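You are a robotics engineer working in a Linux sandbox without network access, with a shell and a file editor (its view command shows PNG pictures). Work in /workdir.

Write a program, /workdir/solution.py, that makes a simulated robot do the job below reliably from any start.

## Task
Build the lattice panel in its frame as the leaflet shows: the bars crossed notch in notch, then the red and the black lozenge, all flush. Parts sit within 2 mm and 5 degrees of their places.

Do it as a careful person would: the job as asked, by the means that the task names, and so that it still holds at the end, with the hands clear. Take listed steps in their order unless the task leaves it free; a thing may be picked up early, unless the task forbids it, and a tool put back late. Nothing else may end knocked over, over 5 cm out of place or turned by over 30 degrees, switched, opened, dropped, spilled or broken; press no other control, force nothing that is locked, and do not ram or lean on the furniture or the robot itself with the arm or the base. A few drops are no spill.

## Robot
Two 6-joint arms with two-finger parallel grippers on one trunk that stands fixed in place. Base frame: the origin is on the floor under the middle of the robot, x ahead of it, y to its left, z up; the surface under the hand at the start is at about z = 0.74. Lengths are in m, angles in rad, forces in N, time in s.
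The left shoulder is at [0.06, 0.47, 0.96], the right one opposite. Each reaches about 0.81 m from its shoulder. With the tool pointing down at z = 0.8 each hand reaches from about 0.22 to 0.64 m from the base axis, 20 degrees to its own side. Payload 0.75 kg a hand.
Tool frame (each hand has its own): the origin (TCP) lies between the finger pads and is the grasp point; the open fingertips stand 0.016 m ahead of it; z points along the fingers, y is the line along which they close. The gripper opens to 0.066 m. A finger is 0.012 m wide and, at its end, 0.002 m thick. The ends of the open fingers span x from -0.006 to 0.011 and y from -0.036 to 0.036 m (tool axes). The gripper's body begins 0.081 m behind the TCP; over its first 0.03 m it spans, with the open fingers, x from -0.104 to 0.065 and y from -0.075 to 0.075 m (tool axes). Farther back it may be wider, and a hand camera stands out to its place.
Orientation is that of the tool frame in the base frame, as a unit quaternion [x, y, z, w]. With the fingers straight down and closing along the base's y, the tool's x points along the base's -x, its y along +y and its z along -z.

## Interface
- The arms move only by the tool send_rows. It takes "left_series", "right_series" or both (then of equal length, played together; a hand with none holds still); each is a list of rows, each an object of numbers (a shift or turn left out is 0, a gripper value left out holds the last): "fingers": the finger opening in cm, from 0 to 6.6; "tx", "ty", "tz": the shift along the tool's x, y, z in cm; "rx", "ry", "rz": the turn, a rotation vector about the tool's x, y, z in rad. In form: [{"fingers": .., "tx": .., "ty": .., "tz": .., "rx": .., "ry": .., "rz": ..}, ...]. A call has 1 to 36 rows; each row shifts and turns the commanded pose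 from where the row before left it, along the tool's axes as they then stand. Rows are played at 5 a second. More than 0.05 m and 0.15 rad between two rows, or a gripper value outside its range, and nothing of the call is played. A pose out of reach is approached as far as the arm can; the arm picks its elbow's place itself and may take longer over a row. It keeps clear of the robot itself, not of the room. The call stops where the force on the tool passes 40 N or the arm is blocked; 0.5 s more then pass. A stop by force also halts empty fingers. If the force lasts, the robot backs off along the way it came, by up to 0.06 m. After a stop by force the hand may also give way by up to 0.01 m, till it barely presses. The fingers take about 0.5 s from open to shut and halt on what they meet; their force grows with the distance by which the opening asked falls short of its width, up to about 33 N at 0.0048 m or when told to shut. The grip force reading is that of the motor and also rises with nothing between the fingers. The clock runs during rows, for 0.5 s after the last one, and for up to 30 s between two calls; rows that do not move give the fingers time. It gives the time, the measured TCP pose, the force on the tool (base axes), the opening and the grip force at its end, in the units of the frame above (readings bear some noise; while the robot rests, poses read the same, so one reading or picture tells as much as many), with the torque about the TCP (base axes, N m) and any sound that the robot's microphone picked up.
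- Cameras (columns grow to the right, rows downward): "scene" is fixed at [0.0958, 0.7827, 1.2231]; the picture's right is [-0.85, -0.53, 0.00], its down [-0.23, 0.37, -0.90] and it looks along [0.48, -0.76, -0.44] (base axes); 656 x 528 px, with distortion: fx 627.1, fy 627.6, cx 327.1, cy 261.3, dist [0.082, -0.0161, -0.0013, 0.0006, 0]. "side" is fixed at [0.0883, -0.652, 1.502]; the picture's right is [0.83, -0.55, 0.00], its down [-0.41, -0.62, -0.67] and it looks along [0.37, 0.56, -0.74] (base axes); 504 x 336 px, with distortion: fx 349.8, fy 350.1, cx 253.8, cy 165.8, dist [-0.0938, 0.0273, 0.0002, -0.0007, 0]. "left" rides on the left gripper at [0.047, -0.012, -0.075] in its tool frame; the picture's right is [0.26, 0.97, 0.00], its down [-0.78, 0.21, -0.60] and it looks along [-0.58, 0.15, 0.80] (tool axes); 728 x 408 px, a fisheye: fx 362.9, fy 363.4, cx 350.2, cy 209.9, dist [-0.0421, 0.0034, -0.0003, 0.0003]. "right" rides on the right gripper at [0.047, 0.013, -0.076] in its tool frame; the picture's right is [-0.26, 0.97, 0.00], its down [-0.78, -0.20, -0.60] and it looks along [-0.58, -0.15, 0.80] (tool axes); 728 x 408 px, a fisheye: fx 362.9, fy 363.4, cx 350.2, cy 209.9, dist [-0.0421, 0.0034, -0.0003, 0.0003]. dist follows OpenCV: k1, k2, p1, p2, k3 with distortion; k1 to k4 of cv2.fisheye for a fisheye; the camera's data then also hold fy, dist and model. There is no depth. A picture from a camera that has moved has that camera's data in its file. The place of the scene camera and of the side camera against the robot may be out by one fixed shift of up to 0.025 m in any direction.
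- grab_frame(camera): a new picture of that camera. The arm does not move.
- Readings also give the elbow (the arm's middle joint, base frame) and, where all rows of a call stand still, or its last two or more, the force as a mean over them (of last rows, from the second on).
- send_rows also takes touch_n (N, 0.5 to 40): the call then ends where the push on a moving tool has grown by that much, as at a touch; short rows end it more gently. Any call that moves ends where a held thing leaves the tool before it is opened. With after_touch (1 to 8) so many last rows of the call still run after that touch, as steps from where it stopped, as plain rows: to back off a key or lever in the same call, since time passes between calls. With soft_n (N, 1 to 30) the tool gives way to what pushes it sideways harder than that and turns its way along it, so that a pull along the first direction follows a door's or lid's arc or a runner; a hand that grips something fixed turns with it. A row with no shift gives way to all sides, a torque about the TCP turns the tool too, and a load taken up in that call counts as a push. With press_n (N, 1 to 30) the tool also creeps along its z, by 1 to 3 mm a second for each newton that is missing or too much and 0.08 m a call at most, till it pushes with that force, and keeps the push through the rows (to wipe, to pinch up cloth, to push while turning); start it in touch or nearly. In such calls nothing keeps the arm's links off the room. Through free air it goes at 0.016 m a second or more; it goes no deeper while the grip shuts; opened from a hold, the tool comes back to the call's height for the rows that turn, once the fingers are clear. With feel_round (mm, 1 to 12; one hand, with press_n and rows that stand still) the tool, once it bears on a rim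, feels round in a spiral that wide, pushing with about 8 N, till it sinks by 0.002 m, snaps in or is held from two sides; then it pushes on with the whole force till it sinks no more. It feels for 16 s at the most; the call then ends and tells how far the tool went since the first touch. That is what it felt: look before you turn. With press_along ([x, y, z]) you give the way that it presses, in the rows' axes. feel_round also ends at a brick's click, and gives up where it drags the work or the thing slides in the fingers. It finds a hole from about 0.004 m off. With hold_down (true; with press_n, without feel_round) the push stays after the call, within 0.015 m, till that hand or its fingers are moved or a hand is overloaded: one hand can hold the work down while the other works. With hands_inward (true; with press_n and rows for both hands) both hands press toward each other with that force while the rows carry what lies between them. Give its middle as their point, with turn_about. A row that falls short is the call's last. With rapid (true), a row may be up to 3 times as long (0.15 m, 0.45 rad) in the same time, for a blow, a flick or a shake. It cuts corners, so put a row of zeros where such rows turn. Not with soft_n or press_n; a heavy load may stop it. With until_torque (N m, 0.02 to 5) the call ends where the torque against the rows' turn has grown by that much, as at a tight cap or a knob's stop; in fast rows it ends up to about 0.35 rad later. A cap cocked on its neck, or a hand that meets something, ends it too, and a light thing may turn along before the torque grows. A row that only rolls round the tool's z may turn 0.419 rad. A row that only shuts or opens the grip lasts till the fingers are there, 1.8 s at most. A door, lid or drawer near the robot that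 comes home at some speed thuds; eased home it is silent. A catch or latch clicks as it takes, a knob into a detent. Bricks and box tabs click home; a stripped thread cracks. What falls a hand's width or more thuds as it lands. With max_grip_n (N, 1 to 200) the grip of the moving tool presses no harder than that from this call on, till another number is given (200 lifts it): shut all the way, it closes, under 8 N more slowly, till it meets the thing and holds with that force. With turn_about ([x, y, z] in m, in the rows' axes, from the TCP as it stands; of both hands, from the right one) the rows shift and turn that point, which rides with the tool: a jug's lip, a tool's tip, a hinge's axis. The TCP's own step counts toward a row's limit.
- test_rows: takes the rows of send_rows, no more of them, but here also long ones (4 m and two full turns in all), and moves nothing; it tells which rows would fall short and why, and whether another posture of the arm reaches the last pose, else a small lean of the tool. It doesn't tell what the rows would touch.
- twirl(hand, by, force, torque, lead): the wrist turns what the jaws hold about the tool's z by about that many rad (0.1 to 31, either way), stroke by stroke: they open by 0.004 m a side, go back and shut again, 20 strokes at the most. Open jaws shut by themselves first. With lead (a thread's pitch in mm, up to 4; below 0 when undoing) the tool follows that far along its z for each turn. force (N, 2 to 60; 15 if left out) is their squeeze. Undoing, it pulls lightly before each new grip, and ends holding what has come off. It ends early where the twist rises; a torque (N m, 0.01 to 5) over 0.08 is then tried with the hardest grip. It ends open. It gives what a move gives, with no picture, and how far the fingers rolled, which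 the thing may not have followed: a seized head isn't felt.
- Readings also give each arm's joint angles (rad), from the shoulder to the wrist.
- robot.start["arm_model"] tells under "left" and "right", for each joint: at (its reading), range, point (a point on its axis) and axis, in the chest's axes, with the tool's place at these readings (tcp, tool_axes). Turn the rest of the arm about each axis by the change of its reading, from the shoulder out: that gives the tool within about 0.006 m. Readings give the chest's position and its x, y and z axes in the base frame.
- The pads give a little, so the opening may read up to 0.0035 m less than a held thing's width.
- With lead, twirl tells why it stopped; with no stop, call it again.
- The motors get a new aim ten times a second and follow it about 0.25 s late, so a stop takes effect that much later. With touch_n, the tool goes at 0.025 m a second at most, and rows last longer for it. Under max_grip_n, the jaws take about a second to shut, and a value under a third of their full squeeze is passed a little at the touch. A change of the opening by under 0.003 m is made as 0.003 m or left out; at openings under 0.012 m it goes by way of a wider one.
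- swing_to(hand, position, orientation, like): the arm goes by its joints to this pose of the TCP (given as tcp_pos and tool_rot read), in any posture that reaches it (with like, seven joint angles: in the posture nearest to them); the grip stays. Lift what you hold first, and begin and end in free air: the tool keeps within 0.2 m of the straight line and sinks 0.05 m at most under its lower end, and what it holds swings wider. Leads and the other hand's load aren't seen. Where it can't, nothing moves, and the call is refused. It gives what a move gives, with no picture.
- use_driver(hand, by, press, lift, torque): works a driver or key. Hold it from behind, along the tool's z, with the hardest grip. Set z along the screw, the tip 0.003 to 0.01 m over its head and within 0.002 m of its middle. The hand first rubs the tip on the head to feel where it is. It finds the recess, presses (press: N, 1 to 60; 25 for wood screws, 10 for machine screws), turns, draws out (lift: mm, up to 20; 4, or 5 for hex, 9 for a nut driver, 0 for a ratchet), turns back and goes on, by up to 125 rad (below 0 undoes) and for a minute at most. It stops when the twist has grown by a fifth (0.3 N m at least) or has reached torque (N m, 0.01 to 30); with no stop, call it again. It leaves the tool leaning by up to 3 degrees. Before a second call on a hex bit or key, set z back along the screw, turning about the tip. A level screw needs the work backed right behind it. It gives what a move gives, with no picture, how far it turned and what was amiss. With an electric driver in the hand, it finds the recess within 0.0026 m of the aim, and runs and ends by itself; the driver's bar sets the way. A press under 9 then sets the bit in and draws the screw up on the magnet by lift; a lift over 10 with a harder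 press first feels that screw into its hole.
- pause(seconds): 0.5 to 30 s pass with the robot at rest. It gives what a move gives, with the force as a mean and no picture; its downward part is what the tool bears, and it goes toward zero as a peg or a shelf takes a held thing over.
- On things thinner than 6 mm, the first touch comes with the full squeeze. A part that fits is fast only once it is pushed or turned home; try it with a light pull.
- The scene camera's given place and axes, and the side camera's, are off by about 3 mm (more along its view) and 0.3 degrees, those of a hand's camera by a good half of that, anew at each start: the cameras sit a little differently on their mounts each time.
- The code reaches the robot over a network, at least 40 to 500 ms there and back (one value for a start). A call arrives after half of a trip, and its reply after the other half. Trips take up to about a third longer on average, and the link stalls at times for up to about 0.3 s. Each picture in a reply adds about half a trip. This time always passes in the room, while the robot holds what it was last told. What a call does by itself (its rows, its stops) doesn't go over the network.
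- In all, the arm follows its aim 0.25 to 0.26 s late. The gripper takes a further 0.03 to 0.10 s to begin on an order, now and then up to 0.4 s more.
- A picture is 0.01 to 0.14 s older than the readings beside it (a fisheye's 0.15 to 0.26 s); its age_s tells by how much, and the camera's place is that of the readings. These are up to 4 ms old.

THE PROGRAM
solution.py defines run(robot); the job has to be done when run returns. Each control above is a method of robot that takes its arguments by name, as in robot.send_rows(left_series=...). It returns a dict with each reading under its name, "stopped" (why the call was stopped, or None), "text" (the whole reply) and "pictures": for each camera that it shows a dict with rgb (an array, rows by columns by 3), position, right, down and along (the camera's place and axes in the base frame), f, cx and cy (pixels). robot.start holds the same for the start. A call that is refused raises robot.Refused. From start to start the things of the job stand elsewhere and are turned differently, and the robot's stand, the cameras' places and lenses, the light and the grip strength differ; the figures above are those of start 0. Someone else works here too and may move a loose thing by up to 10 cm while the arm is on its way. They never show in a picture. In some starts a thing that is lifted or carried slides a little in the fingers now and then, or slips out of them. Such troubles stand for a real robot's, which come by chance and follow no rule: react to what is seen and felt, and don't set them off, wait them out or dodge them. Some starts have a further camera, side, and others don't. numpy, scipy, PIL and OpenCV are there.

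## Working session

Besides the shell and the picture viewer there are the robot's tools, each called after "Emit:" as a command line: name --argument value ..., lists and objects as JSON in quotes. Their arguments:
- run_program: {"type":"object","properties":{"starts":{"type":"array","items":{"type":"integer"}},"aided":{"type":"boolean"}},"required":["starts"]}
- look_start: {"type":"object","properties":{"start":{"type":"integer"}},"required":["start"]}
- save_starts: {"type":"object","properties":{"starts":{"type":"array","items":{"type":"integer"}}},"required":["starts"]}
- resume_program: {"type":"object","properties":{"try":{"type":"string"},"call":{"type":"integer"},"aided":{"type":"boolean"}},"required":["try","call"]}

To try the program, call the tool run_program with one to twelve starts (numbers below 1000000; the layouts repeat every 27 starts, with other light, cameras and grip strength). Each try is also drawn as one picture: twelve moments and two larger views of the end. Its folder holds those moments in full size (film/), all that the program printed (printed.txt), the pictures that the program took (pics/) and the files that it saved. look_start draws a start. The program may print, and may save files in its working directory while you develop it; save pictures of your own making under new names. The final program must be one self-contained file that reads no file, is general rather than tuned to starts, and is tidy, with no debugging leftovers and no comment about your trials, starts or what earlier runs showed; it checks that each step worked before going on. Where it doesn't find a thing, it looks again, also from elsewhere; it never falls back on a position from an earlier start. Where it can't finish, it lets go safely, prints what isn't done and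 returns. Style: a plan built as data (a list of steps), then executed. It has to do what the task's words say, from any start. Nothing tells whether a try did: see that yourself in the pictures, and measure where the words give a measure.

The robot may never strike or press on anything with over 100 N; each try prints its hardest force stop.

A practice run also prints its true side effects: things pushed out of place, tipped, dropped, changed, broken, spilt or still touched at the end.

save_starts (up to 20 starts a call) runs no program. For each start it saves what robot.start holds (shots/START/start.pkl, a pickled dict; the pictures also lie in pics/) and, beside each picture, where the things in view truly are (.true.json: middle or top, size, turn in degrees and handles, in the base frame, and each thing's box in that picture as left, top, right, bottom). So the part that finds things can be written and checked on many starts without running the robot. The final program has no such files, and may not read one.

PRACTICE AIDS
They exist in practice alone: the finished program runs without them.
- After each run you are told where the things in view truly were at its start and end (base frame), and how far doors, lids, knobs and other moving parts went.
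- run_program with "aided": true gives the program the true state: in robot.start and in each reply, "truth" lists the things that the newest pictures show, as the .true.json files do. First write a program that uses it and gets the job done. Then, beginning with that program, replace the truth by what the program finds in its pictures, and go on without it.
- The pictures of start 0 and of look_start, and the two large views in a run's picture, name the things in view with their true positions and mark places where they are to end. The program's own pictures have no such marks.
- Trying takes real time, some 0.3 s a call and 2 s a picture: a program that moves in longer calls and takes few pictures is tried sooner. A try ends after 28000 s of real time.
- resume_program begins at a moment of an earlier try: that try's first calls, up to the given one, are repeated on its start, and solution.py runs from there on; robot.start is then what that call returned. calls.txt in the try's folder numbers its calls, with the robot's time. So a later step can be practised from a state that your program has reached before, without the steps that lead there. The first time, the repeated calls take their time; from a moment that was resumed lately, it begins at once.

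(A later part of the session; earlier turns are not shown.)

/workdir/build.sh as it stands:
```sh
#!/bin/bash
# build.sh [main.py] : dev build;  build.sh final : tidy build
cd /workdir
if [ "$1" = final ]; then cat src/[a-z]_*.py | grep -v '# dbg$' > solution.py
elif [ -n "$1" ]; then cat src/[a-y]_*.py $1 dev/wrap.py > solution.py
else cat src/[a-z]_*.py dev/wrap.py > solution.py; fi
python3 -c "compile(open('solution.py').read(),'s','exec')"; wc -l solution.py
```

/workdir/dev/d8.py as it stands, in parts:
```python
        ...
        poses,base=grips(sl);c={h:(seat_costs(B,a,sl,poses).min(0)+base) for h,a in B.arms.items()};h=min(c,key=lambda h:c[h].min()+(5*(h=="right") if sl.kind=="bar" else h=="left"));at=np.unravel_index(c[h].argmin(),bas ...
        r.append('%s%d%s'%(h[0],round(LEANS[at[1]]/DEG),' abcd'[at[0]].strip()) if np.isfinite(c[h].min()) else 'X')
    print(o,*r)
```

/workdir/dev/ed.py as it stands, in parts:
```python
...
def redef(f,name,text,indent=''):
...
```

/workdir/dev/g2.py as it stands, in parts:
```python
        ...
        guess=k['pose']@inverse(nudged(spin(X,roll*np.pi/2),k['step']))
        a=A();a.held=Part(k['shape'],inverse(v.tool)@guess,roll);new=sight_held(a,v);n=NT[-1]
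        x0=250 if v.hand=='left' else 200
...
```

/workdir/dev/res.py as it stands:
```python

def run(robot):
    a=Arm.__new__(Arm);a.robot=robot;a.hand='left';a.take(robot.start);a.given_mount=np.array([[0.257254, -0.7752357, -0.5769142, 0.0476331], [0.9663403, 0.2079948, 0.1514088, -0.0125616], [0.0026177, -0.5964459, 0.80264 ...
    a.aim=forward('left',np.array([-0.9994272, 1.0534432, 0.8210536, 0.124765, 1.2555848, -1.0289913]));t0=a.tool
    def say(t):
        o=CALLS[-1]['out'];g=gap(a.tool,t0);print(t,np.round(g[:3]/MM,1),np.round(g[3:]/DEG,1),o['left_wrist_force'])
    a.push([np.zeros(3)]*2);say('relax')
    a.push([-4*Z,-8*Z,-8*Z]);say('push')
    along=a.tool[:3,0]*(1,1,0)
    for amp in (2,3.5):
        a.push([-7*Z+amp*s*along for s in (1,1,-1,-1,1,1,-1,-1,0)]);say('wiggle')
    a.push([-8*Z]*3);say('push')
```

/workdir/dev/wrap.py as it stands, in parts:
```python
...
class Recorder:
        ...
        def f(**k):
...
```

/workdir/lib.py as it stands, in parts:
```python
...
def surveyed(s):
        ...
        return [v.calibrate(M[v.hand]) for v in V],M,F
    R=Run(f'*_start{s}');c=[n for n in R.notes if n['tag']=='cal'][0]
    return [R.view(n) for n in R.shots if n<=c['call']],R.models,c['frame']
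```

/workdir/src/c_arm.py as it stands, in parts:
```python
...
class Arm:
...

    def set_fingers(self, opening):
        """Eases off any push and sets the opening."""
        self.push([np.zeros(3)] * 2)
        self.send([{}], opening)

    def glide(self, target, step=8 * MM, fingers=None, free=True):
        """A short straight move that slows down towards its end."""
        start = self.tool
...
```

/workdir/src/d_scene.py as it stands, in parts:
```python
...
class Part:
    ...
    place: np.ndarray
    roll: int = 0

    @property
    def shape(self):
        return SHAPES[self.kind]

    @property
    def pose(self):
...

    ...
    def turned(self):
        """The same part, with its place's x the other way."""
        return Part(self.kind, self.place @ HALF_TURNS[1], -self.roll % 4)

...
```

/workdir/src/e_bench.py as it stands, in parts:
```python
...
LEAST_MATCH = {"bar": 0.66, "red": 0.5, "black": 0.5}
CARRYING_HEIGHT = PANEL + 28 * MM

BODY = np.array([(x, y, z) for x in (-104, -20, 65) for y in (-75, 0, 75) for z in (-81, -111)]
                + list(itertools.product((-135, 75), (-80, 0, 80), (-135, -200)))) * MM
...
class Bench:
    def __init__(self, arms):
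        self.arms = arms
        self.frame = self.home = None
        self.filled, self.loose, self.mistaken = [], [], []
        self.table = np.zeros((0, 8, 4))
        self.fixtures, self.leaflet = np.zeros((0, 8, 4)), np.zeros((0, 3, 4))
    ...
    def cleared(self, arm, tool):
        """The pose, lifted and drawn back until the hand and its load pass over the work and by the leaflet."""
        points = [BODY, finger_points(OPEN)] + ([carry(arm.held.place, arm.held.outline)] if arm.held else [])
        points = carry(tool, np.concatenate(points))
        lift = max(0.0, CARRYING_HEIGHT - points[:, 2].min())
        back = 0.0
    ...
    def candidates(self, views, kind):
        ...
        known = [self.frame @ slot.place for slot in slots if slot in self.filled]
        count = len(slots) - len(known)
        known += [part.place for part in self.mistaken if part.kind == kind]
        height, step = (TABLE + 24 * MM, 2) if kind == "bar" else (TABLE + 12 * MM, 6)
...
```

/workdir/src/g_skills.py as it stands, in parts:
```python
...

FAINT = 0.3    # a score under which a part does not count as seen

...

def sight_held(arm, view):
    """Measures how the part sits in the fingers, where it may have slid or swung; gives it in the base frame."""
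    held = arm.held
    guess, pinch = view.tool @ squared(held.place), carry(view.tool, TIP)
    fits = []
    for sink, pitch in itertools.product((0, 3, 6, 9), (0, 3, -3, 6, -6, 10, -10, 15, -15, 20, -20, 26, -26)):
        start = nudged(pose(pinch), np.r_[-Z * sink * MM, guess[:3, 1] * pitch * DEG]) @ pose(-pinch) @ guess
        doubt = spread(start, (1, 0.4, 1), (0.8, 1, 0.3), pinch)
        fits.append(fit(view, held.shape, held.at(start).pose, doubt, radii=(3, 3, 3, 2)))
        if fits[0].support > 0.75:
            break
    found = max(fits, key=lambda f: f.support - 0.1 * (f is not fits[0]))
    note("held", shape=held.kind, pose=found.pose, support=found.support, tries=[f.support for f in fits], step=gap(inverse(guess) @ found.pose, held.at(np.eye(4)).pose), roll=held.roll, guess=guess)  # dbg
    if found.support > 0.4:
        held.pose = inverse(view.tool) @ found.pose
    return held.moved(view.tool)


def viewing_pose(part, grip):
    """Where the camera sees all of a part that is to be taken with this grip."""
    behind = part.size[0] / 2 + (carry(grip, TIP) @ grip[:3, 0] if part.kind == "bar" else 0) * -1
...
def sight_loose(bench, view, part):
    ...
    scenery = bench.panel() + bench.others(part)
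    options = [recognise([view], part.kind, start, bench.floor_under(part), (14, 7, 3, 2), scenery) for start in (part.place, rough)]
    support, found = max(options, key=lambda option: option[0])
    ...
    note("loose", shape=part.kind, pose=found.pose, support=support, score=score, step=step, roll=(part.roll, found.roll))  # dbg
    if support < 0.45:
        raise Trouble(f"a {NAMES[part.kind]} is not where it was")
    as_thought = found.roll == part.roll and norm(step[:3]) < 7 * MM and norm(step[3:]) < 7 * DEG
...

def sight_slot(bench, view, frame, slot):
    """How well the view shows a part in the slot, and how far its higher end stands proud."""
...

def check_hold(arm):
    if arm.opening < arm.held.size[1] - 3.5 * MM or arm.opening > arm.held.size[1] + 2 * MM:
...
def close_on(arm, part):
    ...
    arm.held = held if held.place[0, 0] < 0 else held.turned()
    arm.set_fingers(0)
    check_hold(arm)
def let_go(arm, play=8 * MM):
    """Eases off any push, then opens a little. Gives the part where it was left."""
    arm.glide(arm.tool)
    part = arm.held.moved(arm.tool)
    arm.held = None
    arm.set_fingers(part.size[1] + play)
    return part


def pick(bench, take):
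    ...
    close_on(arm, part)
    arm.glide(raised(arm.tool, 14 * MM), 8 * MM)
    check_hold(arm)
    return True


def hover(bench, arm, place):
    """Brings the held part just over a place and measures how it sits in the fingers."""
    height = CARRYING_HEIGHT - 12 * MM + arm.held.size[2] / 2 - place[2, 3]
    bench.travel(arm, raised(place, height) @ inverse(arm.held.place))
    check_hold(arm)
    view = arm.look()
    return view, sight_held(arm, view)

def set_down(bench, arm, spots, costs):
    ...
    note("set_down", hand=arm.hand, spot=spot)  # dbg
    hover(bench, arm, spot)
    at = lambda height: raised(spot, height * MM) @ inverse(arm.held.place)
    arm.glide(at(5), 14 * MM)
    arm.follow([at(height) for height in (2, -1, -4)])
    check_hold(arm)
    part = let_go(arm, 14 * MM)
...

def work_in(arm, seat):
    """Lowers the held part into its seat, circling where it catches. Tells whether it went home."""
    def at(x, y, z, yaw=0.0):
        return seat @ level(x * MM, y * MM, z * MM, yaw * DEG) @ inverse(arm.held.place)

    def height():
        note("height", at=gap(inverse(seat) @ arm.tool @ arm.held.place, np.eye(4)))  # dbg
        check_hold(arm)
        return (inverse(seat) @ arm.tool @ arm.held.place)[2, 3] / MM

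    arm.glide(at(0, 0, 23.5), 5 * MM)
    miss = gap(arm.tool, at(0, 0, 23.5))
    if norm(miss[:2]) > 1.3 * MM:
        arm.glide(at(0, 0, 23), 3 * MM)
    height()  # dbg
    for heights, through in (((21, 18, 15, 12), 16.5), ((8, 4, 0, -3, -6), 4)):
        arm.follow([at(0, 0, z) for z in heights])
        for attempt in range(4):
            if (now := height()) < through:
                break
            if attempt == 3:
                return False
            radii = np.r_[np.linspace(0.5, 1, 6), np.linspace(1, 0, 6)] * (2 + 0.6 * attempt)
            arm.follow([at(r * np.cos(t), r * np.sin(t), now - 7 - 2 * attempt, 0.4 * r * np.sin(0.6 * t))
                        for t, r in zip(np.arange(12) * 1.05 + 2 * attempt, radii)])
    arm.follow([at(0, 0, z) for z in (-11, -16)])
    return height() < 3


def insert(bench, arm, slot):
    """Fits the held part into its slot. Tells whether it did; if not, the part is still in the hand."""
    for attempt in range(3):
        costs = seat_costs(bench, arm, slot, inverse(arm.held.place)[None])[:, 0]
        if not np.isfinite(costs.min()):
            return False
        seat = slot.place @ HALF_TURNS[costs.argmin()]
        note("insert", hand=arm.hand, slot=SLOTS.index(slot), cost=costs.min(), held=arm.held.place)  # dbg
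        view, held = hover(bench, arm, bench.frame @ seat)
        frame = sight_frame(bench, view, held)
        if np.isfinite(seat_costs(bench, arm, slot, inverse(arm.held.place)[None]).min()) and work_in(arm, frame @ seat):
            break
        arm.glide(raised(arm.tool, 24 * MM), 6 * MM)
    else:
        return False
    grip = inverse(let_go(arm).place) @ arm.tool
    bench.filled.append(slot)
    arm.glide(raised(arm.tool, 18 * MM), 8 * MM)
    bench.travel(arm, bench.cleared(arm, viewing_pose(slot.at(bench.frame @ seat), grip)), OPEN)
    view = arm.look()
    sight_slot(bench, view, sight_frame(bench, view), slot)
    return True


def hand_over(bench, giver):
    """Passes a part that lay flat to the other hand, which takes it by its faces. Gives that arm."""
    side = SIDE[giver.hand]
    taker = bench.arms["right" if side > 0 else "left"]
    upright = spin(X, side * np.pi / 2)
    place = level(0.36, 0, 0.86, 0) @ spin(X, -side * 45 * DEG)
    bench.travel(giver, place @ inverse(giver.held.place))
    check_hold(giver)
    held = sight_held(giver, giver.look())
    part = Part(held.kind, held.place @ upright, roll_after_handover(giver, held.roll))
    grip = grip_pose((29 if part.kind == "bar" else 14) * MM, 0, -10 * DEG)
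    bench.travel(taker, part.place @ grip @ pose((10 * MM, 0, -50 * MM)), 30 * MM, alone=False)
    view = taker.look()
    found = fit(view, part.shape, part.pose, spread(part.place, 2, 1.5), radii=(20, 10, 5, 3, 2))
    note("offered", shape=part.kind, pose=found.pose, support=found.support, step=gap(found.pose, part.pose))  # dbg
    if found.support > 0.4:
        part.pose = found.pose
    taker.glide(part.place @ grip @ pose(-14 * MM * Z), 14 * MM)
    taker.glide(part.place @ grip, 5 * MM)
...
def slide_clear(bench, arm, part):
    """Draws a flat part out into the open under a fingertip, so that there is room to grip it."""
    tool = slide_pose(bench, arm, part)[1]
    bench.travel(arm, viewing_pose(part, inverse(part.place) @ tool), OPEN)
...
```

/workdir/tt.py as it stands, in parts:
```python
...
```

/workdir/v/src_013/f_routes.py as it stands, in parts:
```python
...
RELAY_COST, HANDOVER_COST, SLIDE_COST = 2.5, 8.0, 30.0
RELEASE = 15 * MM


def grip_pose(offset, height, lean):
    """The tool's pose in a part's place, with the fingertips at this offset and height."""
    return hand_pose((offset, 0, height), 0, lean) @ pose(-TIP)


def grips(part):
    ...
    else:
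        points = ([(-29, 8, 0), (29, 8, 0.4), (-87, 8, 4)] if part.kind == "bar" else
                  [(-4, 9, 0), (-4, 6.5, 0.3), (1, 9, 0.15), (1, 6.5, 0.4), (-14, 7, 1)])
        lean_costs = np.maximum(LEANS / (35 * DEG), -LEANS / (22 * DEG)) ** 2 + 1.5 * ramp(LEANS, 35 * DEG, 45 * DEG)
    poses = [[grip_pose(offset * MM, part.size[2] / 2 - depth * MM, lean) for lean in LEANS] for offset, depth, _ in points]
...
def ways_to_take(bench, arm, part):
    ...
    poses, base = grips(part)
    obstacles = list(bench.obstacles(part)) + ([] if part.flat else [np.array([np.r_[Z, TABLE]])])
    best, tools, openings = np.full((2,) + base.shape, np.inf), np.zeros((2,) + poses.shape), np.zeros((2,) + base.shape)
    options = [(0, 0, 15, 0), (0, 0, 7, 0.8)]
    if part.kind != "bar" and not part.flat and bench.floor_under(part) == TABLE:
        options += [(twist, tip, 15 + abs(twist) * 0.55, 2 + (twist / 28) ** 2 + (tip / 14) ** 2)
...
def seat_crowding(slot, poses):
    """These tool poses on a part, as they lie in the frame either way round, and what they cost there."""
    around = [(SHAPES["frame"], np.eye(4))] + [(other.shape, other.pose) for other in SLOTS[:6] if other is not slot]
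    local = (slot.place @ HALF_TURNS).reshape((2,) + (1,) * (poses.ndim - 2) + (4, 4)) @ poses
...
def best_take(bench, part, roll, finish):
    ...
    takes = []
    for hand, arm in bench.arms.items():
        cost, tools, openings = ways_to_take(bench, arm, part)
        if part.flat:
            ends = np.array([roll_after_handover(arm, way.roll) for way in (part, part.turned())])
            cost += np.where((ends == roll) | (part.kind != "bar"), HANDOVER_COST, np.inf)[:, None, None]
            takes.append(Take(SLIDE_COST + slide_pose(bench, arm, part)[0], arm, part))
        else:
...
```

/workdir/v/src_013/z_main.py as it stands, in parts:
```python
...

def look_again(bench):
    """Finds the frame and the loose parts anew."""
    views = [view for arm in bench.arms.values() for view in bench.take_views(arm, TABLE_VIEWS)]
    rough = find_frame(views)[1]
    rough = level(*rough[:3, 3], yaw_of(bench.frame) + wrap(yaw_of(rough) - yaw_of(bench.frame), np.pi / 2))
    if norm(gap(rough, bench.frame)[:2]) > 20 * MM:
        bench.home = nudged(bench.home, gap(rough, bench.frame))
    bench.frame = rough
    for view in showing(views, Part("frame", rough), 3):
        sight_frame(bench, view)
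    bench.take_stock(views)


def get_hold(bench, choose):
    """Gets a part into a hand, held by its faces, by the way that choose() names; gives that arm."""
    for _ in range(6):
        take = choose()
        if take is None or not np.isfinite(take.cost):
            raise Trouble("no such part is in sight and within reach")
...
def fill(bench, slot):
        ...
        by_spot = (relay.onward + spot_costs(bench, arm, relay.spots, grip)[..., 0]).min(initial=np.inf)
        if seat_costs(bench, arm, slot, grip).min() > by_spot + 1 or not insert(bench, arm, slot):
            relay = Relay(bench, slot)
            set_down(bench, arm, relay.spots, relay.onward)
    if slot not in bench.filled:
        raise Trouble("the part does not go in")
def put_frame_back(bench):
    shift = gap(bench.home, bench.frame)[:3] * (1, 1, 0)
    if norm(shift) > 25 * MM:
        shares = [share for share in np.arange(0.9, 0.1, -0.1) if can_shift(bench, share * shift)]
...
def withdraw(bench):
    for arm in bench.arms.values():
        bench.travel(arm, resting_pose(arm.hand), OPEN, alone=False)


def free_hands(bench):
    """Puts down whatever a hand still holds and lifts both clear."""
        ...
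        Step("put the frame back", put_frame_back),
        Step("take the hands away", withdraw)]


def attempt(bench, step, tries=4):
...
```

View /workdir/v/a.png

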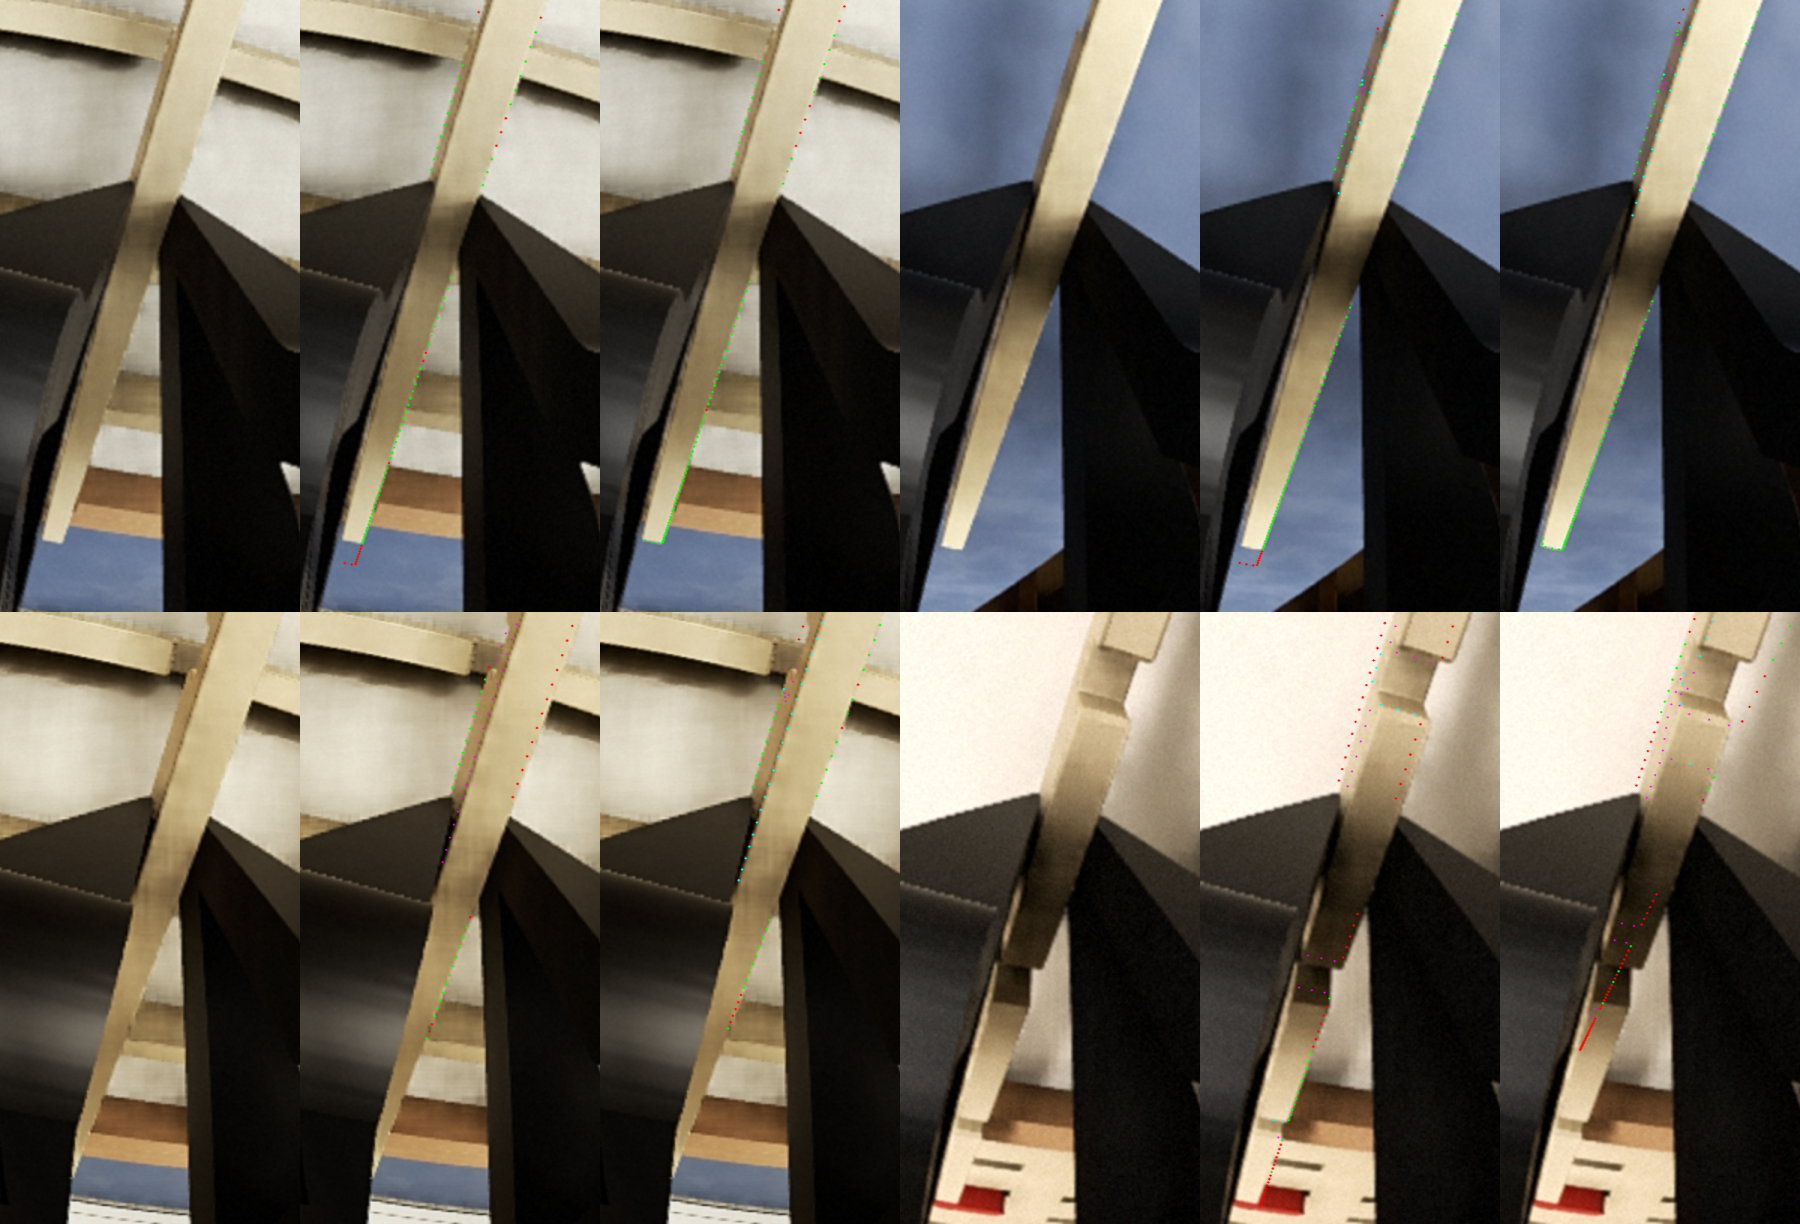

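```bash
cd /workdir && cat > dev/tmp.py <<'EOF'
from dev.ed import *
# ---- arm
redef('c','push','''
    def pushing(self, forces):
        """The rows that make the fingertips push from where they are, with one force a row."""
        low, high = self.leads(self.q)
        tips = np.array([carry(forward(self.hand, self.q + step), TIP) for step in 1e-4 * np.eye(7, 6)])
        rows = []
        for force in forces:
            give = (tips[:6] - tips[6]) / 1e-4 @ force / STIFFNESS
            rows += self.rows_to(self.q + give + low + (high - low) * ramp(give, -2e-3, 2e-3))
        return rows

    def push(self, *forces):
        self.send(self.pushing(forces))
''','    ')
redef('c','set_fingers','''
    def set_fingers(self, opening):
        """Eases off any push, then sets the opening."""
        self.send(self.pushing([0 * Z] * 2) + [{"fingers": opening * 100}])
        if self.stopped:
            self.send([{}], opening)
''','    ')
# ---- scene
sub('d','''    roll: int = 0

    @property
    def shape''','''    roll: int = 0

    def __post_init__(self):
        self.roll %= 4 if self.kind == "bar" else 2

    @property
    def shape''')
sub('d','-self.roll % 4)','-self.roll)')
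# ---- bench
sub('e','''        points = [BODY, finger_points(OPEN)] + ([carry(arm.held.place, arm.held.outline)] if arm.held else [])
        points = carry(tool, np.concatenate(points))
''','''        points = carry(tool, np.concatenate([BODY, finger_points(OPEN)]))
        if arm.held:
            load = carry(arm.held.place, arm.held.outline)
            points = np.concatenate([points, carry(tool, load) - SWING * norm(load - TIP)[:, None] * Z])
''')
sub('e','CARRYING_HEIGHT = PANEL + 28 * MM\n','CARRYING_HEIGHT = PANEL + 28 * MM\nSWING = 0.18    # how far a held part may swing down in the fingers without harm, in rad\n')
# ---- routes
sub('f','''        points = ([(-29, 8, 0), (29, 8, 0.4), (-87, 8, 4)] if part.kind == "bar" else
                  [(-4, 9, 0), (-4, 6.5, 0.3), (1, 9, 0.15), (1, 6.5, 0.4), (-14, 7, 1)])
''','''        points = BAR_GRIPS if part.kind == "bar" else SLAT_GRIPS
''')
sub('f','RELEASE = 15 * MM\n','''RELEASE = 15 * MM

# Where the fingertips go: mm from the middle, mm under the top, cost. Deep and central grips hold best.
BAR_GRIPS = [(-12, 16, 0), (12, 16, 0.1), (-17, 16, 0.3), (17, 16, 0.4), (-23, 16, 1), (23, 16, 1.1), (-29, 15, 1.8),
             (-20, 11, 2.5), (-44, 14, 4)]
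SLAT_GRIPS = [(-1, 14.5, 0), (-1, 12, 0.4), (4, 12, 0.6), (-6, 12, 0.7), (-1, 9.5, 1.3), (-4, 7, 2.5), (-14, 9, 3)]
''')
sub('f','''    obstacles = list(bench.obstacles(part)) + ([] if part.flat else [np.array([np.r_[Z, TABLE]])])
''','''    floor = bench.floor_under(part)
    obstacles = list(bench.obstacles(part))
    if part.kind == "bar" and not part.flat and floor > TABLE:     # the rack is open between its combs
        obstacles = list(blocks_of(bench.panel() + bench.others(part)))
    if not part.flat:
        obstacles.append(np.array([np.r_[Z, floor]]))
''')
sub('f','and bench.floor_under(part) == TABLE:','and floor == TABLE:')
sub('f','for other in SLOTS[:6] if other is not slot]','for other in SLOTS[:min(6, SLOTS.index(slot))]]')
redef('f','slide_pose','''
def touching_pose(bench, arm, part, offset=0.0):
    """The cost and the tool's pose for resting the shut fingertips on top of a part."""
    top = carry(part.place, (offset, 0, part.size[2] / 2))
    options = list(itertools.product(np.arange(-90, 91, 15) * DEG, np.arange(0, 51, 10) * DEG))
    tools = np.array([hand_pose(top, yaw, lean) @ pose(-TIP) for yaw, lean in options])
    tools[:, 2, 3] += top[2] - carry(tools, finger_points(0))[..., 2].min(1)
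    cost = hand_costs(bench, arm, tools) + np.array(options)[:, 1] * 2 + 0.3 * np.abs(tools[:, :3, 0] @ part.place[:3, 0])
    cost += crowding(blocks_of(bench.others(part)), carry(tools, finger_points(0)))
    return cost.min(), tools[cost.argmin()]


def side_view(bench, arm, part):
    """The tool's pose from which the camera sees a part from the side, at a slant."""
    options = np.array(list(itertools.product(np.arange(-90, 91, 15) * DEG, (0, 15 * DEG, 30 * DEG))))
    sight = arm.model.mount[:3, 3] + (0.11 + 0.35 * part.size[0]) * (turn(-Y * 22 * DEG) @ Z)
    tools = np.array([bench.cleared(arm, hand_pose(part.place[:3, 3], yaw, lean) @ pose(-sight)) for yaw, lean in options])
    cost = arm.effort(tools) + 3 * (np.cos(options[:, 0] - yaw_of(part.place)) ** 2) + 2 * np.abs(options[:, 1] - 20 * DEG)
    return tools[(cost + 0.3 * norm(arm.model.joints(tools) - arm.q)).argmin()]
''')
sub('f','slide_pose(bench, arm, part)[0]','touching_pose(bench, arm, part)[0]')
sub('g','slide_pose(','touching_pose(',0)
# ---- skills
redef('g','sight_held','''
def sight_held(arm, view):
    """Measures how the part sits in the fingers, where it may have slid or swung. Tells whether it could."""
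    held = arm.held
    guess, pinch = view.tool @ squared(held.place), carry(view.tool, TIP)
    fits = []
    for sink, pitch in itertools.product((0, 3, 6, 9), (0, 3, -3, 6, -6, 10, -10, 15, -15, 20, -20, 26, -26)):
        start = nudged(pose(pinch), np.r_[-Z * sink * MM, guess[:3, 1] * pitch * DEG]) @ pose(-pinch) @ guess
        doubt = spread(start, (1, 0.4, 1), (0.8, 1, 0.3), pinch)
        fits.append(fit(view, held.shape, held.at(start).pose, doubt, radii=(3, 3, 3, 2)))
        if fits[0].support > 0.78:
            break
    found = max(fits, key=lambda f: f.support)
    if found.support < max(0.78, fits[0].support + 0.2):
        found = fits[0]
    note("held", shape=held.kind, pose=found.pose, support=found.support, tries=[f.support for f in fits], step=gap(inverse(guess) @ found.pose, held.at(np.eye(4)).pose), roll=held.roll, guess=guess)  # dbg
    if found.support > 0.55:
        held.pose = inverse(view.tool) @ found.pose
    return found.support > 0.55
''')
sub('g',"bench.floor_under(part), (14, 7, 3, 2), scenery)","bench.floor_under(part), scenery)")
sub('g','''    if support < 0.45:
        raise Trouble(f"a {NAMES''','''    if support < FAINT:
        raise Trouble(f"a {NAMES''')
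sub('g','FAINT = 0.3 ','FAINT = 0.42 ')
redef('g','sight_slot','''
def sight_slot(bench, arm, slot):
    """Looks at a slot from the side. Gives how well a part shows there, and how proud its two ends stand."""
    bench.travel(arm, side_view(bench, arm, slot.moved(bench.frame)), OPEN)
    view = arm.look()
    frame = sight_frame(bench, view)
    seat = frame @ slot.place
    scenery = [(SHAPES["frame"], frame)] + [(other.shape, frame @ other.pose) for other in bench.filled if other is not slot]
    options = []
    for lift, doubt in ((0, 0.5), (3, 2), (9, 3)):
        start = raised(seat, lift * MM)
        place, score = search([view], slot.shape, slot.at(start).pose,
                              spread(start, (0.4, 0.3, doubt), (1, doubt * MM / slot.size[0] * 2 / DEG, 0.3)), scenery)
        options.append((score - 0.04 * bool(lift), place))
    score, place = max(options, key=lambda option: option[0])
    ends = carry(inverse(seat) @ place, np.outer((-0.5, 0.5), X * slot.size[0]))[:, 2]
    note("slot", shape=slot.kind, pose=place, support=[o[0] for o in options], seen=0, ends=ends, slot=SLOTS.index(slot), seat=seat, frame=frame)  # dbg
    return score, ends
''')
sub('g','''    """Eases off any push, then opens a little. Gives the part where it was left."""
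    arm.glide(arm.tool)
    part = arm.held.moved(arm.tool)
    arm.held = None
    arm.set_fingers(part.size[1] + play)
    return part
''','''    """Opens the fingers a little. Gives the part where it was left."""
    part, arm.held = arm.held.moved(arm.tool), None
    arm.set_fingers(part.size[1] + play)
    return part
''')
sub('g','''    arm.glide(raised(arm.tool, 14 * MM), 8 * MM)
    check_hold(arm)
    return True
''','''    arm.glide(raised(arm.tool, bench.cleared(arm, arm.tool)[2, 3] - arm.tool[2, 3]), 10 * MM)
    check_hold(arm)
    sight_held(arm, arm.look())
    return True
''')
redef('g','hover','''
def hover(bench, arm, place):
    """Brings the held part over a place and takes a picture."""
    bench.travel(arm, bench.cleared(arm, place @ inverse(arm.held.place)))
    check_hold(arm)
    return arm.look()
''')
sub('g','''    hover(bench, arm, spot)
    at = lambda height: raised(spot, height * MM) @ inverse(arm.held.place)
    arm.glide(at(5), 14 * MM)
    arm.follow([at(height) for height in (2, -1, -4)])
''','''    sight_held(arm, hover(bench, arm, spot))
    at = lambda height: raised(spot, height * MM) @ inverse(arm.held.place)
    arm.glide(at(5), 14 * MM)
    arm.follow([at(height) for height in (3, 1, -1)])
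    arm.push(-2 * Z, -4 * Z)
''')
redef('g','work_in','''
def work_in(arm, seat):
    """Lowers the held part into its seat, circling where it lands on a rim and rocking where it binds. Tells whether it went home."""
    def at(x, y, z, yaw=0.0):
        return seat @ level(x * MM, y * MM, z * MM, yaw * DEG) @ inverse(arm.held.place)

    def height():
        note("height", at=gap(inverse(seat) @ arm.tool @ arm.held.place, np.eye(4)))  # dbg
        check_hold(arm)
        return (inverse(seat) @ arm.tool @ arm.held.place)[2, 3] / MM

    arm.glide(at(0, 0, 24), 8 * MM)
    if norm(gap(arm.tool, at(0, 0, 24))[:2]) > 1.3 * MM:
        arm.glide(at(0, 0, 23), 3 * MM)
    height()  # dbg
    arm.follow([at(0, 0, z) for z in (21, 18, 15, 12)])
    for radius in (2, 2.7, 3.4):
        if (now := height()) < 16.5:
            break
        radii = np.r_[np.linspace(0.5, 1, 6), np.linspace(1, 0, 6)] * radius
        arm.follow([at(r * np.cos(t), r * np.sin(t), now - 7, 0.4 * r * np.sin(0.6 * t))
                    for t, r in zip(np.arange(12) * 1.05 + 3 * radius, radii)])
    else:
        if height() > 16.5:
            return False
    arm.follow([at(0, 0, z) for z in (8, 4, 1, -2)])
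    arm.push(-5 * Z, -8 * Z)
    for rocking in (2, 3.5):
        if height() < 0.5:
            return True
        arm.push(*[-7 * Z + rocking * side * seat[:3, 0] for side in (1, 1, -1, -1, 1, 1, -1, -1, 0)])
        arm.push(-8 * Z, -8 * Z)
    return height() < 5
''')
redef('g','insert','''
def insert(bench, arm, slot):
    """Fits the held part into its slot. Tells whether it did; if not, the part is still in the hand."""
    for offset in (0, 2 * MM, -2 * MM):
        costs = seat_costs(bench, arm, slot, inverse(arm.held.place)[None])[:, 0]
        if not np.isfinite(costs.min()):
            return False
        way = costs.argmin()
        seat = slot.place @ HALF_TURNS[way] @ pose(offset * X * (slot.kind == "bar"))
        note("insert", hand=arm.hand, slot=SLOTS.index(slot), cost=costs.min(), held=arm.held.place)  # dbg
        view = hover(bench, arm, bench.frame @ seat)
        if not sight_held(arm, view) and slot.kind == "bar":
            return False
        frame = sight_frame(bench, view, arm.held.moved(view.tool))
        if not np.isfinite(seat_costs(bench, arm, slot, inverse(arm.held.place)[None])[way, 0]):
            return False
        if work_in(arm, frame @ seat):
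            let_go(arm)
            arm.glide(raised(arm.tool, 22 * MM), 8 * MM)
            return True
        arm.push(0 * Z)
        arm.glide(raised(arm.tool, 24 * MM), 6 * MM)
    return False


def press_on(bench, part, offset):
    """Presses a part down with shut fingertips."""
    options = [(*touching_pose(bench, arm, part, offset), arm) for arm in bench.arms.values()]
    cost, tool, arm = min(options, key=lambda option: option[0])
    if np.isfinite(cost):
        bench.travel(arm, bench.cleared(arm, tool), 0)
        arm.glide(raised(tool, 2 * MM), 8 * MM)
        arm.follow([raised(tool, -depth * MM) for depth in (0, 2)])
        arm.push(-5 * Z, -10 * Z, -10 * Z)
        note("pressed", height=(arm.tool - tool)[2, 3] / MM)  # dbg
        arm.push(0 * Z)
        arm.glide(raised(arm.tool, 15 * MM), 8 * MM)


def see_home(bench, arm, slot):
    """Makes sure that the slot's part sits flush, pressing it down where it stands proud."""
    for presses_left in (2, 1, 0):
        score, ends = sight_slot(bench, arm, slot)
        if score > 0.25 and ends.max() < (1.5 if presses_left else 2.5) * MM:
            bench.filled.append(slot)
            return
        if presses_left:
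            press_on(bench, slot.moved(bench.frame), 0.33 * slot.size[0] * np.sign(ends[1] - ends[0]))
    raise Trouble(f"the {NAMES[slot.kind]} does not sit flush")
''')
sub('g','''    held = sight_held(giver, giver.look())
''','''    sight_held(giver, giver.look())
    held = giver.held.moved(giver.tool)
''')
sub('g','''    view = taker.look()
    found = fit(view, part.shape, part.pose, spread(part.place, 2, 1.5), radii=(20, 10, 5, 3, 2))
    note("offered", shape=part.kind, pose=found.pose, support=found.support, step=gap(found.pose, part.pose))  # dbg
    if found.support > 0.4:
        part.pose = found.pose
''','''    found, score = search([taker.look()], part.shape, part.pose, spread(part.place, 1.5, 1.5))
    note("offered", shape=part.kind, pose=found, support=score, step=gap(found, part.pose))  # dbg
    if score > FAINT:
        part.pose = found
''')
# ---- main
sub('z','''        if seat_costs(bench, arm, slot, grip).min() > by_spot + 1 or not insert(bench, arm, slot):
            relay = Relay(bench, slot)
            set_down(bench, arm, relay.spots, relay.onward)
''','''        if seat_costs(bench, arm, slot, grip).min() < by_spot + 1 and insert(bench, arm, slot):
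            see_home(bench, arm, slot)
        else:
            relay = Relay(bench, slot)
            set_down(bench, arm, relay.spots, relay.onward + 1.5 * norm(relay.spots[:, :2, 3] - arm.tool[:2, 3]))
''')
redef('z','look_again','''
def look_again(bench):
    """Finds the frame and the loose parts anew, from other places than the last time."""
    bench.surveys += 1
    origin = 0.035 * turn(Z * 2.4 * bench.surveys)[:2, 0]
    views = [view for arm in bench.arms.values() for view in bench.take_views(arm, TABLE_VIEWS, origin)]
    rough = find_frame(views)[1]
    rough = level(*rough[:3, 3], yaw_of(bench.frame) + wrap(yaw_of(rough) - yaw_of(bench.frame), np.pi / 2))
    moved = gap(rough, bench.frame)
    if norm(moved[:2]) > 6 * MM or abs(moved[5]) > 3 * DEG:
        bench.frame = rough
    if norm(moved[:2]) > 20 * MM:
        bench.home = nudged(bench.home, moved)
    for arm in bench.arms.values():
        views += bench.take_views(arm, FRAME_VIEWS[1:3], bench.frame[:2, 3])
        sight_frame(bench, views[-2], arm.held and arm.held.moved(views[-2].tool))
    bench.take_stock(views)
''')
sub('e','        self.frame = self.home = None\n','        self.frame = self.home = None\n        self.surveys = 0\n')
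sub('e','        count = len(slots) - len(known)\n','        count = len(slots) - len(known) - sum(arm.held.kind == kind for arm in self.arms.values() if arm.held)\n')
redef('z','free_hands','''
def lift_hands(bench):
    """Opens a hand that has no proper hold, and lifts both clear."""
    for arm in bench.arms.values():
        if not holds(arm):
            arm.held = None
            arm.set_fingers(min(OPEN, max(arm.opening + 8 * MM, RELEASE)))
    for arm in bench.arms.values():
        if arm.tool[2, 3] < 0.85:
            arm.glide(raised(arm.tool, 45 * MM))
        arm.jump(bench.cleared(arm, raised(arm.tool, 10 * MM)))


def empty_hands(bench):
    for arm in bench.arms.values():
        if holds(arm):
            spots, costs = free_spots(bench, arm.held)
            set_down(bench, arm, spots, costs + 3 * norm(spots[:, :2, 3] - arm.tool[:2, 3]))
''')
redef('g','check_hold','''
def holds(arm):
    return arm.held is not None and -3.5 * MM < arm.opening - arm.held.size[1] < 2 * MM


def check_hold(arm):
    if not holds(arm):
        raise Trouble(f"the {arm.hand} hand has no proper hold of the {NAMES[arm.held.kind]}")
''')
redef('z','attempt','''
def attempt(robot, bench, step, tries=5):
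    """Does a step. After any trouble it looks again, puts down what it holds and has another go."""
    for count in range(tries):
        try:
            if count:
                lift_hands(bench)
            if count and bench.home is not None:
                look_again(bench)
                empty_hands(bench)
            note("step", text=step.text)  # dbg
            step.action(bench, *step.arguments)
            return True
        except (Trouble, robot.Refused) as trouble:
            print(f"{step.text}: {trouble}")
            note("trouble", text=str(trouble))  # dbg
    return False
''')
redef('z','run','''
def run(robot):
    bench = Bench({hand: Arm(robot, hand) for hand in HANDS})
    for index, step in enumerate(PLAN):
        if not attempt(robot, bench, step):
            print("Not done: " + ", ".join(left.text for left in PLAN[index:-1]))
            for last in GIVING_UP:
                attempt(robot, bench, last, 1)
            return
    print("The panel is built.")
''')
sub('z','''        Step("take the hands away", withdraw)]
''','''        Step("take the hands away", withdraw)]
GIVING_UP = [Step("lift the hands", lift_hands), Step("put down what they hold", empty_hands), *PLAN[-2:]]
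''')
sub('z','''    shift = gap(bench.home, bench.frame)[:3] * (1, 1, 0)
''','''    shift = 0 * X if bench.home is None else gap(bench.home, bench.frame)[:3] * (1, 1, 0)
''')
sub('z','''    for hand, arm in bench.arms.items():
        arm.model = models[hand]
''','''    for hand, arm in bench.arms.items():
        if sum(view.hand == hand for view, *_ in sightings) < 2:
            raise Trouble(f"the {hand} camera does not make out the frame")
    for hand, arm in bench.arms.items():
        arm.model = models[hand]
''')
sub('z','bench.travel(arm, resting_pose(arm.hand), OPEN, alone=False)','bench.travel(arm, resting_pose(arm.hand), None if arm.held else OPEN, alone=False)')
EOF
./r dev/tmp.py && ./build.sh && cat >> dev/l1.py <<'EOF'
EOF
sed -i "s|elif t=='held': s='sup %.2f tries %d %s'%(n\['support'\],n\['tries'\],mm(n\['step'\]))|elif t=='held': s='sup %.2f tries %s %s'%(n['support'],np.round(np.r_[n['tries']][[0,np.argmax(n['tries'])]]*100),mm(n['step']))\n    elif t=='options': continue|" dev/l1.py
python3 - <<'EOF'
import re
s=open('/workdir/lib.py').read()
s=s.replace("R=Run(f'*_start{s}');c=[n for n in R.notes if n['tag']=='cal'][0]","""for d in sorted(glob.glob(f'/workdir/runs/*_start{s}'))[::-1]:
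        if os.path.exists(d+'/log.pkl') and any(n['tag']=='cal' for n in pickle.load(open(d+'/log.pkl','rb'))['notes']): break
    R=Run(os.path.basename(d));c=[n for n in R.notes if n['tag']=='cal'][0]""")
open('/workdir/lib.py','w').write(s)
EOF
ls v/bench*; ./r dev/d5.py 0 1 2 3 5 6 8 9 11 13 14 15 16 18 19 20 22 23 24 26
```

```text
1833 solution.py
v/bench0.pkl
v/bench1.pkl
v/bench11.pkl
v/bench13.pkl
v/bench14.pkl
v/bench15.pkl
v/bench16.pkl
v/bench18.pkl
v/bench19.pkl
v/bench2.pkl
v/bench20.pkl
v/bench22.pkl
v/bench23.pkl
v/bench24.pkl
v/bench26.pkl
v/bench3.pkl
v/bench5.pkl
v/bench6.pkl
v/bench8.pkl
v/bench9.pkl
0 15.9 [3, 3, 4, 8] flat 0 fix 4 1
1 15.6 [3, 3, 4, 8] flat 0 fix 2 1
2 14.9 [3, 3, 4, 8] flat 0 fix 4 1
3 14.4 [3, 3, 4, 8] flat 0 fix 4 1
5 13.4 [3, 3, 4, 8] flat 0 fix 4 1
6 13.2 [3, 3, 4, 8] flat 0 fix 4 1
8 12.2 [3, 3, 4, 8] flat 0 fix 4 1
9 12.7 [3, 3, 4, 8] flat 0 fix 5 1
11 12.1 [3, 3, 4, 8] flat 0 fix 4 1
13 11.7 [3, 3, 4, 8] flat 0 fix 4 1
14 12.8 [3, 3, 4, 7] flat 1 fix 4 1
15 12.4 [3, 3, 4, 8] flat 0 fix 4 1
16 12.1 [3, 3, 3, 8] flat 1 fix 4 1
18 11.6 [3, 3, 4, 8] flat 0 fix 4 1
19 11.4 [3, 3, 4, 7] flat 1 fix 4 1
20 11.4 [3, 3, 3, 8] flat 1 fix 4 1
22 12.0 [3, 3, 4, 7] flat 1 fix 4 1
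23 11.6 [3, 3, 4, 8] flat 0 fix 4 1
24 12.2 [3, 3, 4, 8] flat 0 fix 4 1
26 11.8 [3, 3, 4, 8] flat 0 fix 2 1
```

```bash
cd /workdir && sed -i "s/' abcd'\[at\[0\]\]/' abcdefghij'[at[0]]/" dev/d8.py && sed -i 's/    n=B.leaflet\[0,0\].*$//' dev/d8.py && ./r dev/d8.py 0 1 2 3 5 6 8 9 11 13 14 15 16 18 19 20 22 23 24 26
```

```text
0 t1.0 F(484,-1) shift(0,0) 17<17 blk 0 l35 l20 l5 r15 l20 l15 l15 r0 r15 r15 l25 l5 r0 r0 r25 r10 l0 r10
1 t1.2 F(597,94) shift(-140,-40) 34<1142 blk 2 grip 0.3 l10 l0 l0 l20 l15 l15 l0 l5 r20 r20 l10 l0 r0 r0 r35b r15 l0 r15
2 t2.0 F(530,-43) shift(-170,10) 28<1043 blk 1 grip 0.4 l10 l5 l0 l30f l15 l15 r0 r0 r0 r0 l10 l0 r0 r0 r0 r0 r5 r0
3 t1.9 F(495,91) shift(-130,-10) 27<41 blk 1 grip 0.4 l0 l0 l0 l15 l15 l15 l0 r-5 r15 r20 l0 l0 r0 r0 r20 r5 l0 r15
5 t1.4 F(494,152) shift(-30,10) 26<39 blk 0 grip 0.2 l0 l0 l0 l15 l15 l15 l0 l0 l0 l0 l0 l0 l0 l0 l15 l5 l0 l0
6 t1.8 F(455,15) shift(0,0) 9<9 blk 0 l25 l10 l0 l35 l15 l15 l10 r0 r15 r15 l20 l0 r0 r0 r25 r5 l0 r10
8 t1.9 F(534,43) shift(-30,-10) 32<1046 blk 0 grip 0.3 l35d l15 l5 l35 l15 l15 l15 l15 r25 l0 l25 l5 r0 r-10 r35e r15 l0 r20
9 t1.5 F(501,141) shift(-40,30) 26<47 blk 0 grip 0.2 l0 l0 l0 l15 l15 l15 l0 l0 l0 l0 l0 l0 l0 l0 l0 l0 l0 l0
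11 t1.3 F(468,54) shift(0,0) 13<13 blk 0 l15 l5 l0 l20 l15 l15 l5 l5 r25 r25 l15 l0 r0 r-5 r35d r15 l0 r15
13 t1.3 F(414,6) shift(0,0) 6<6 blk 0 l10 l5 l0 l30 l15 l15 l5 r0 r5 r10 l10 l0 r0 r0 r20 r0 r20 r0
14 t2.1 F(498,-12) shift(-80,20) 21<23 blk 0 grip 0.3 l20 l5 l0 l20 l15 l15 l5 r0 r5 r10 l15 l0 r0 r0 r15 r0 r25 r5
15 t2.2 F(503,93) shift(-110,-30) 23<42 blk 0 grip 0.2 l0 l0 l0 l15 l15 l15 l0 r-5 r15 r20 l0 l0 r0 r0 r20 r5 l0 r15
16 t2.1 F(495,3) shift(0,0) 18<18 blk 0 l35 l20 l10 r15 l25 l15 l15 l20 r20 r20 l25 l5 r0 r0 r35b r10 l0 r10
18 t2.6 F(521,60) shift(-90,-40) 27<1040 blk 2 grip 0.3 l20 l5 l0 l20 l15 l15 l5 r0 r10 r15 l15 l0 r0 r0 r20 r0 l0 r10
19 t1.2 F(492,51) shift(-80,-10) 21<24 blk 0 grip 0.4 l5 l0 l0 l15 l15 l15 l0 r0 r15 r15 l5 l0 r0 r0 r20 r5 l0 r10
20 t2.1 F(469,98) shift(-70,0) 27<29 blk 1 grip 0.6 l0 l0 l0 l15 l15 l15 l0 l0 r20 l0 l0 l0 r0 r-10 l0 r10 l0 r20
22 t2.2 F(474,161) shift(-10,20) 25<38 blk 0 grip 0.3 l0 l0 l0 l15 l15 l15 l0 l0 l0 l0 l0 l0 l0 l0 l5 l0 l0 l0
23 t1.1 F(491,-63) shift(-130,0) 25<35 blk 0 grip 0.5 l20 l10 l5 r15 l20 l15 r0 r0 r0 r0 r0 r-5 r0 r0 r0 r0 r0 r0
24 t1.8 F(538,-31) shift(-140,10) 27<1055 blk 1 grip 0.6 l20 l5 l0 l35 l15 l15 l5 r0 r0 r0 l15 l0 r0 r0 r10 r0 r15 r0
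26 t1.3 F(546,-41) shift(-100,40) 26<1061 blk 0 grip 0.6 l25 l10 l0 l35f l15 l15 l10 r0 r10 r10 l20 l0 r0 r0 r20 r0 r20 r5
```

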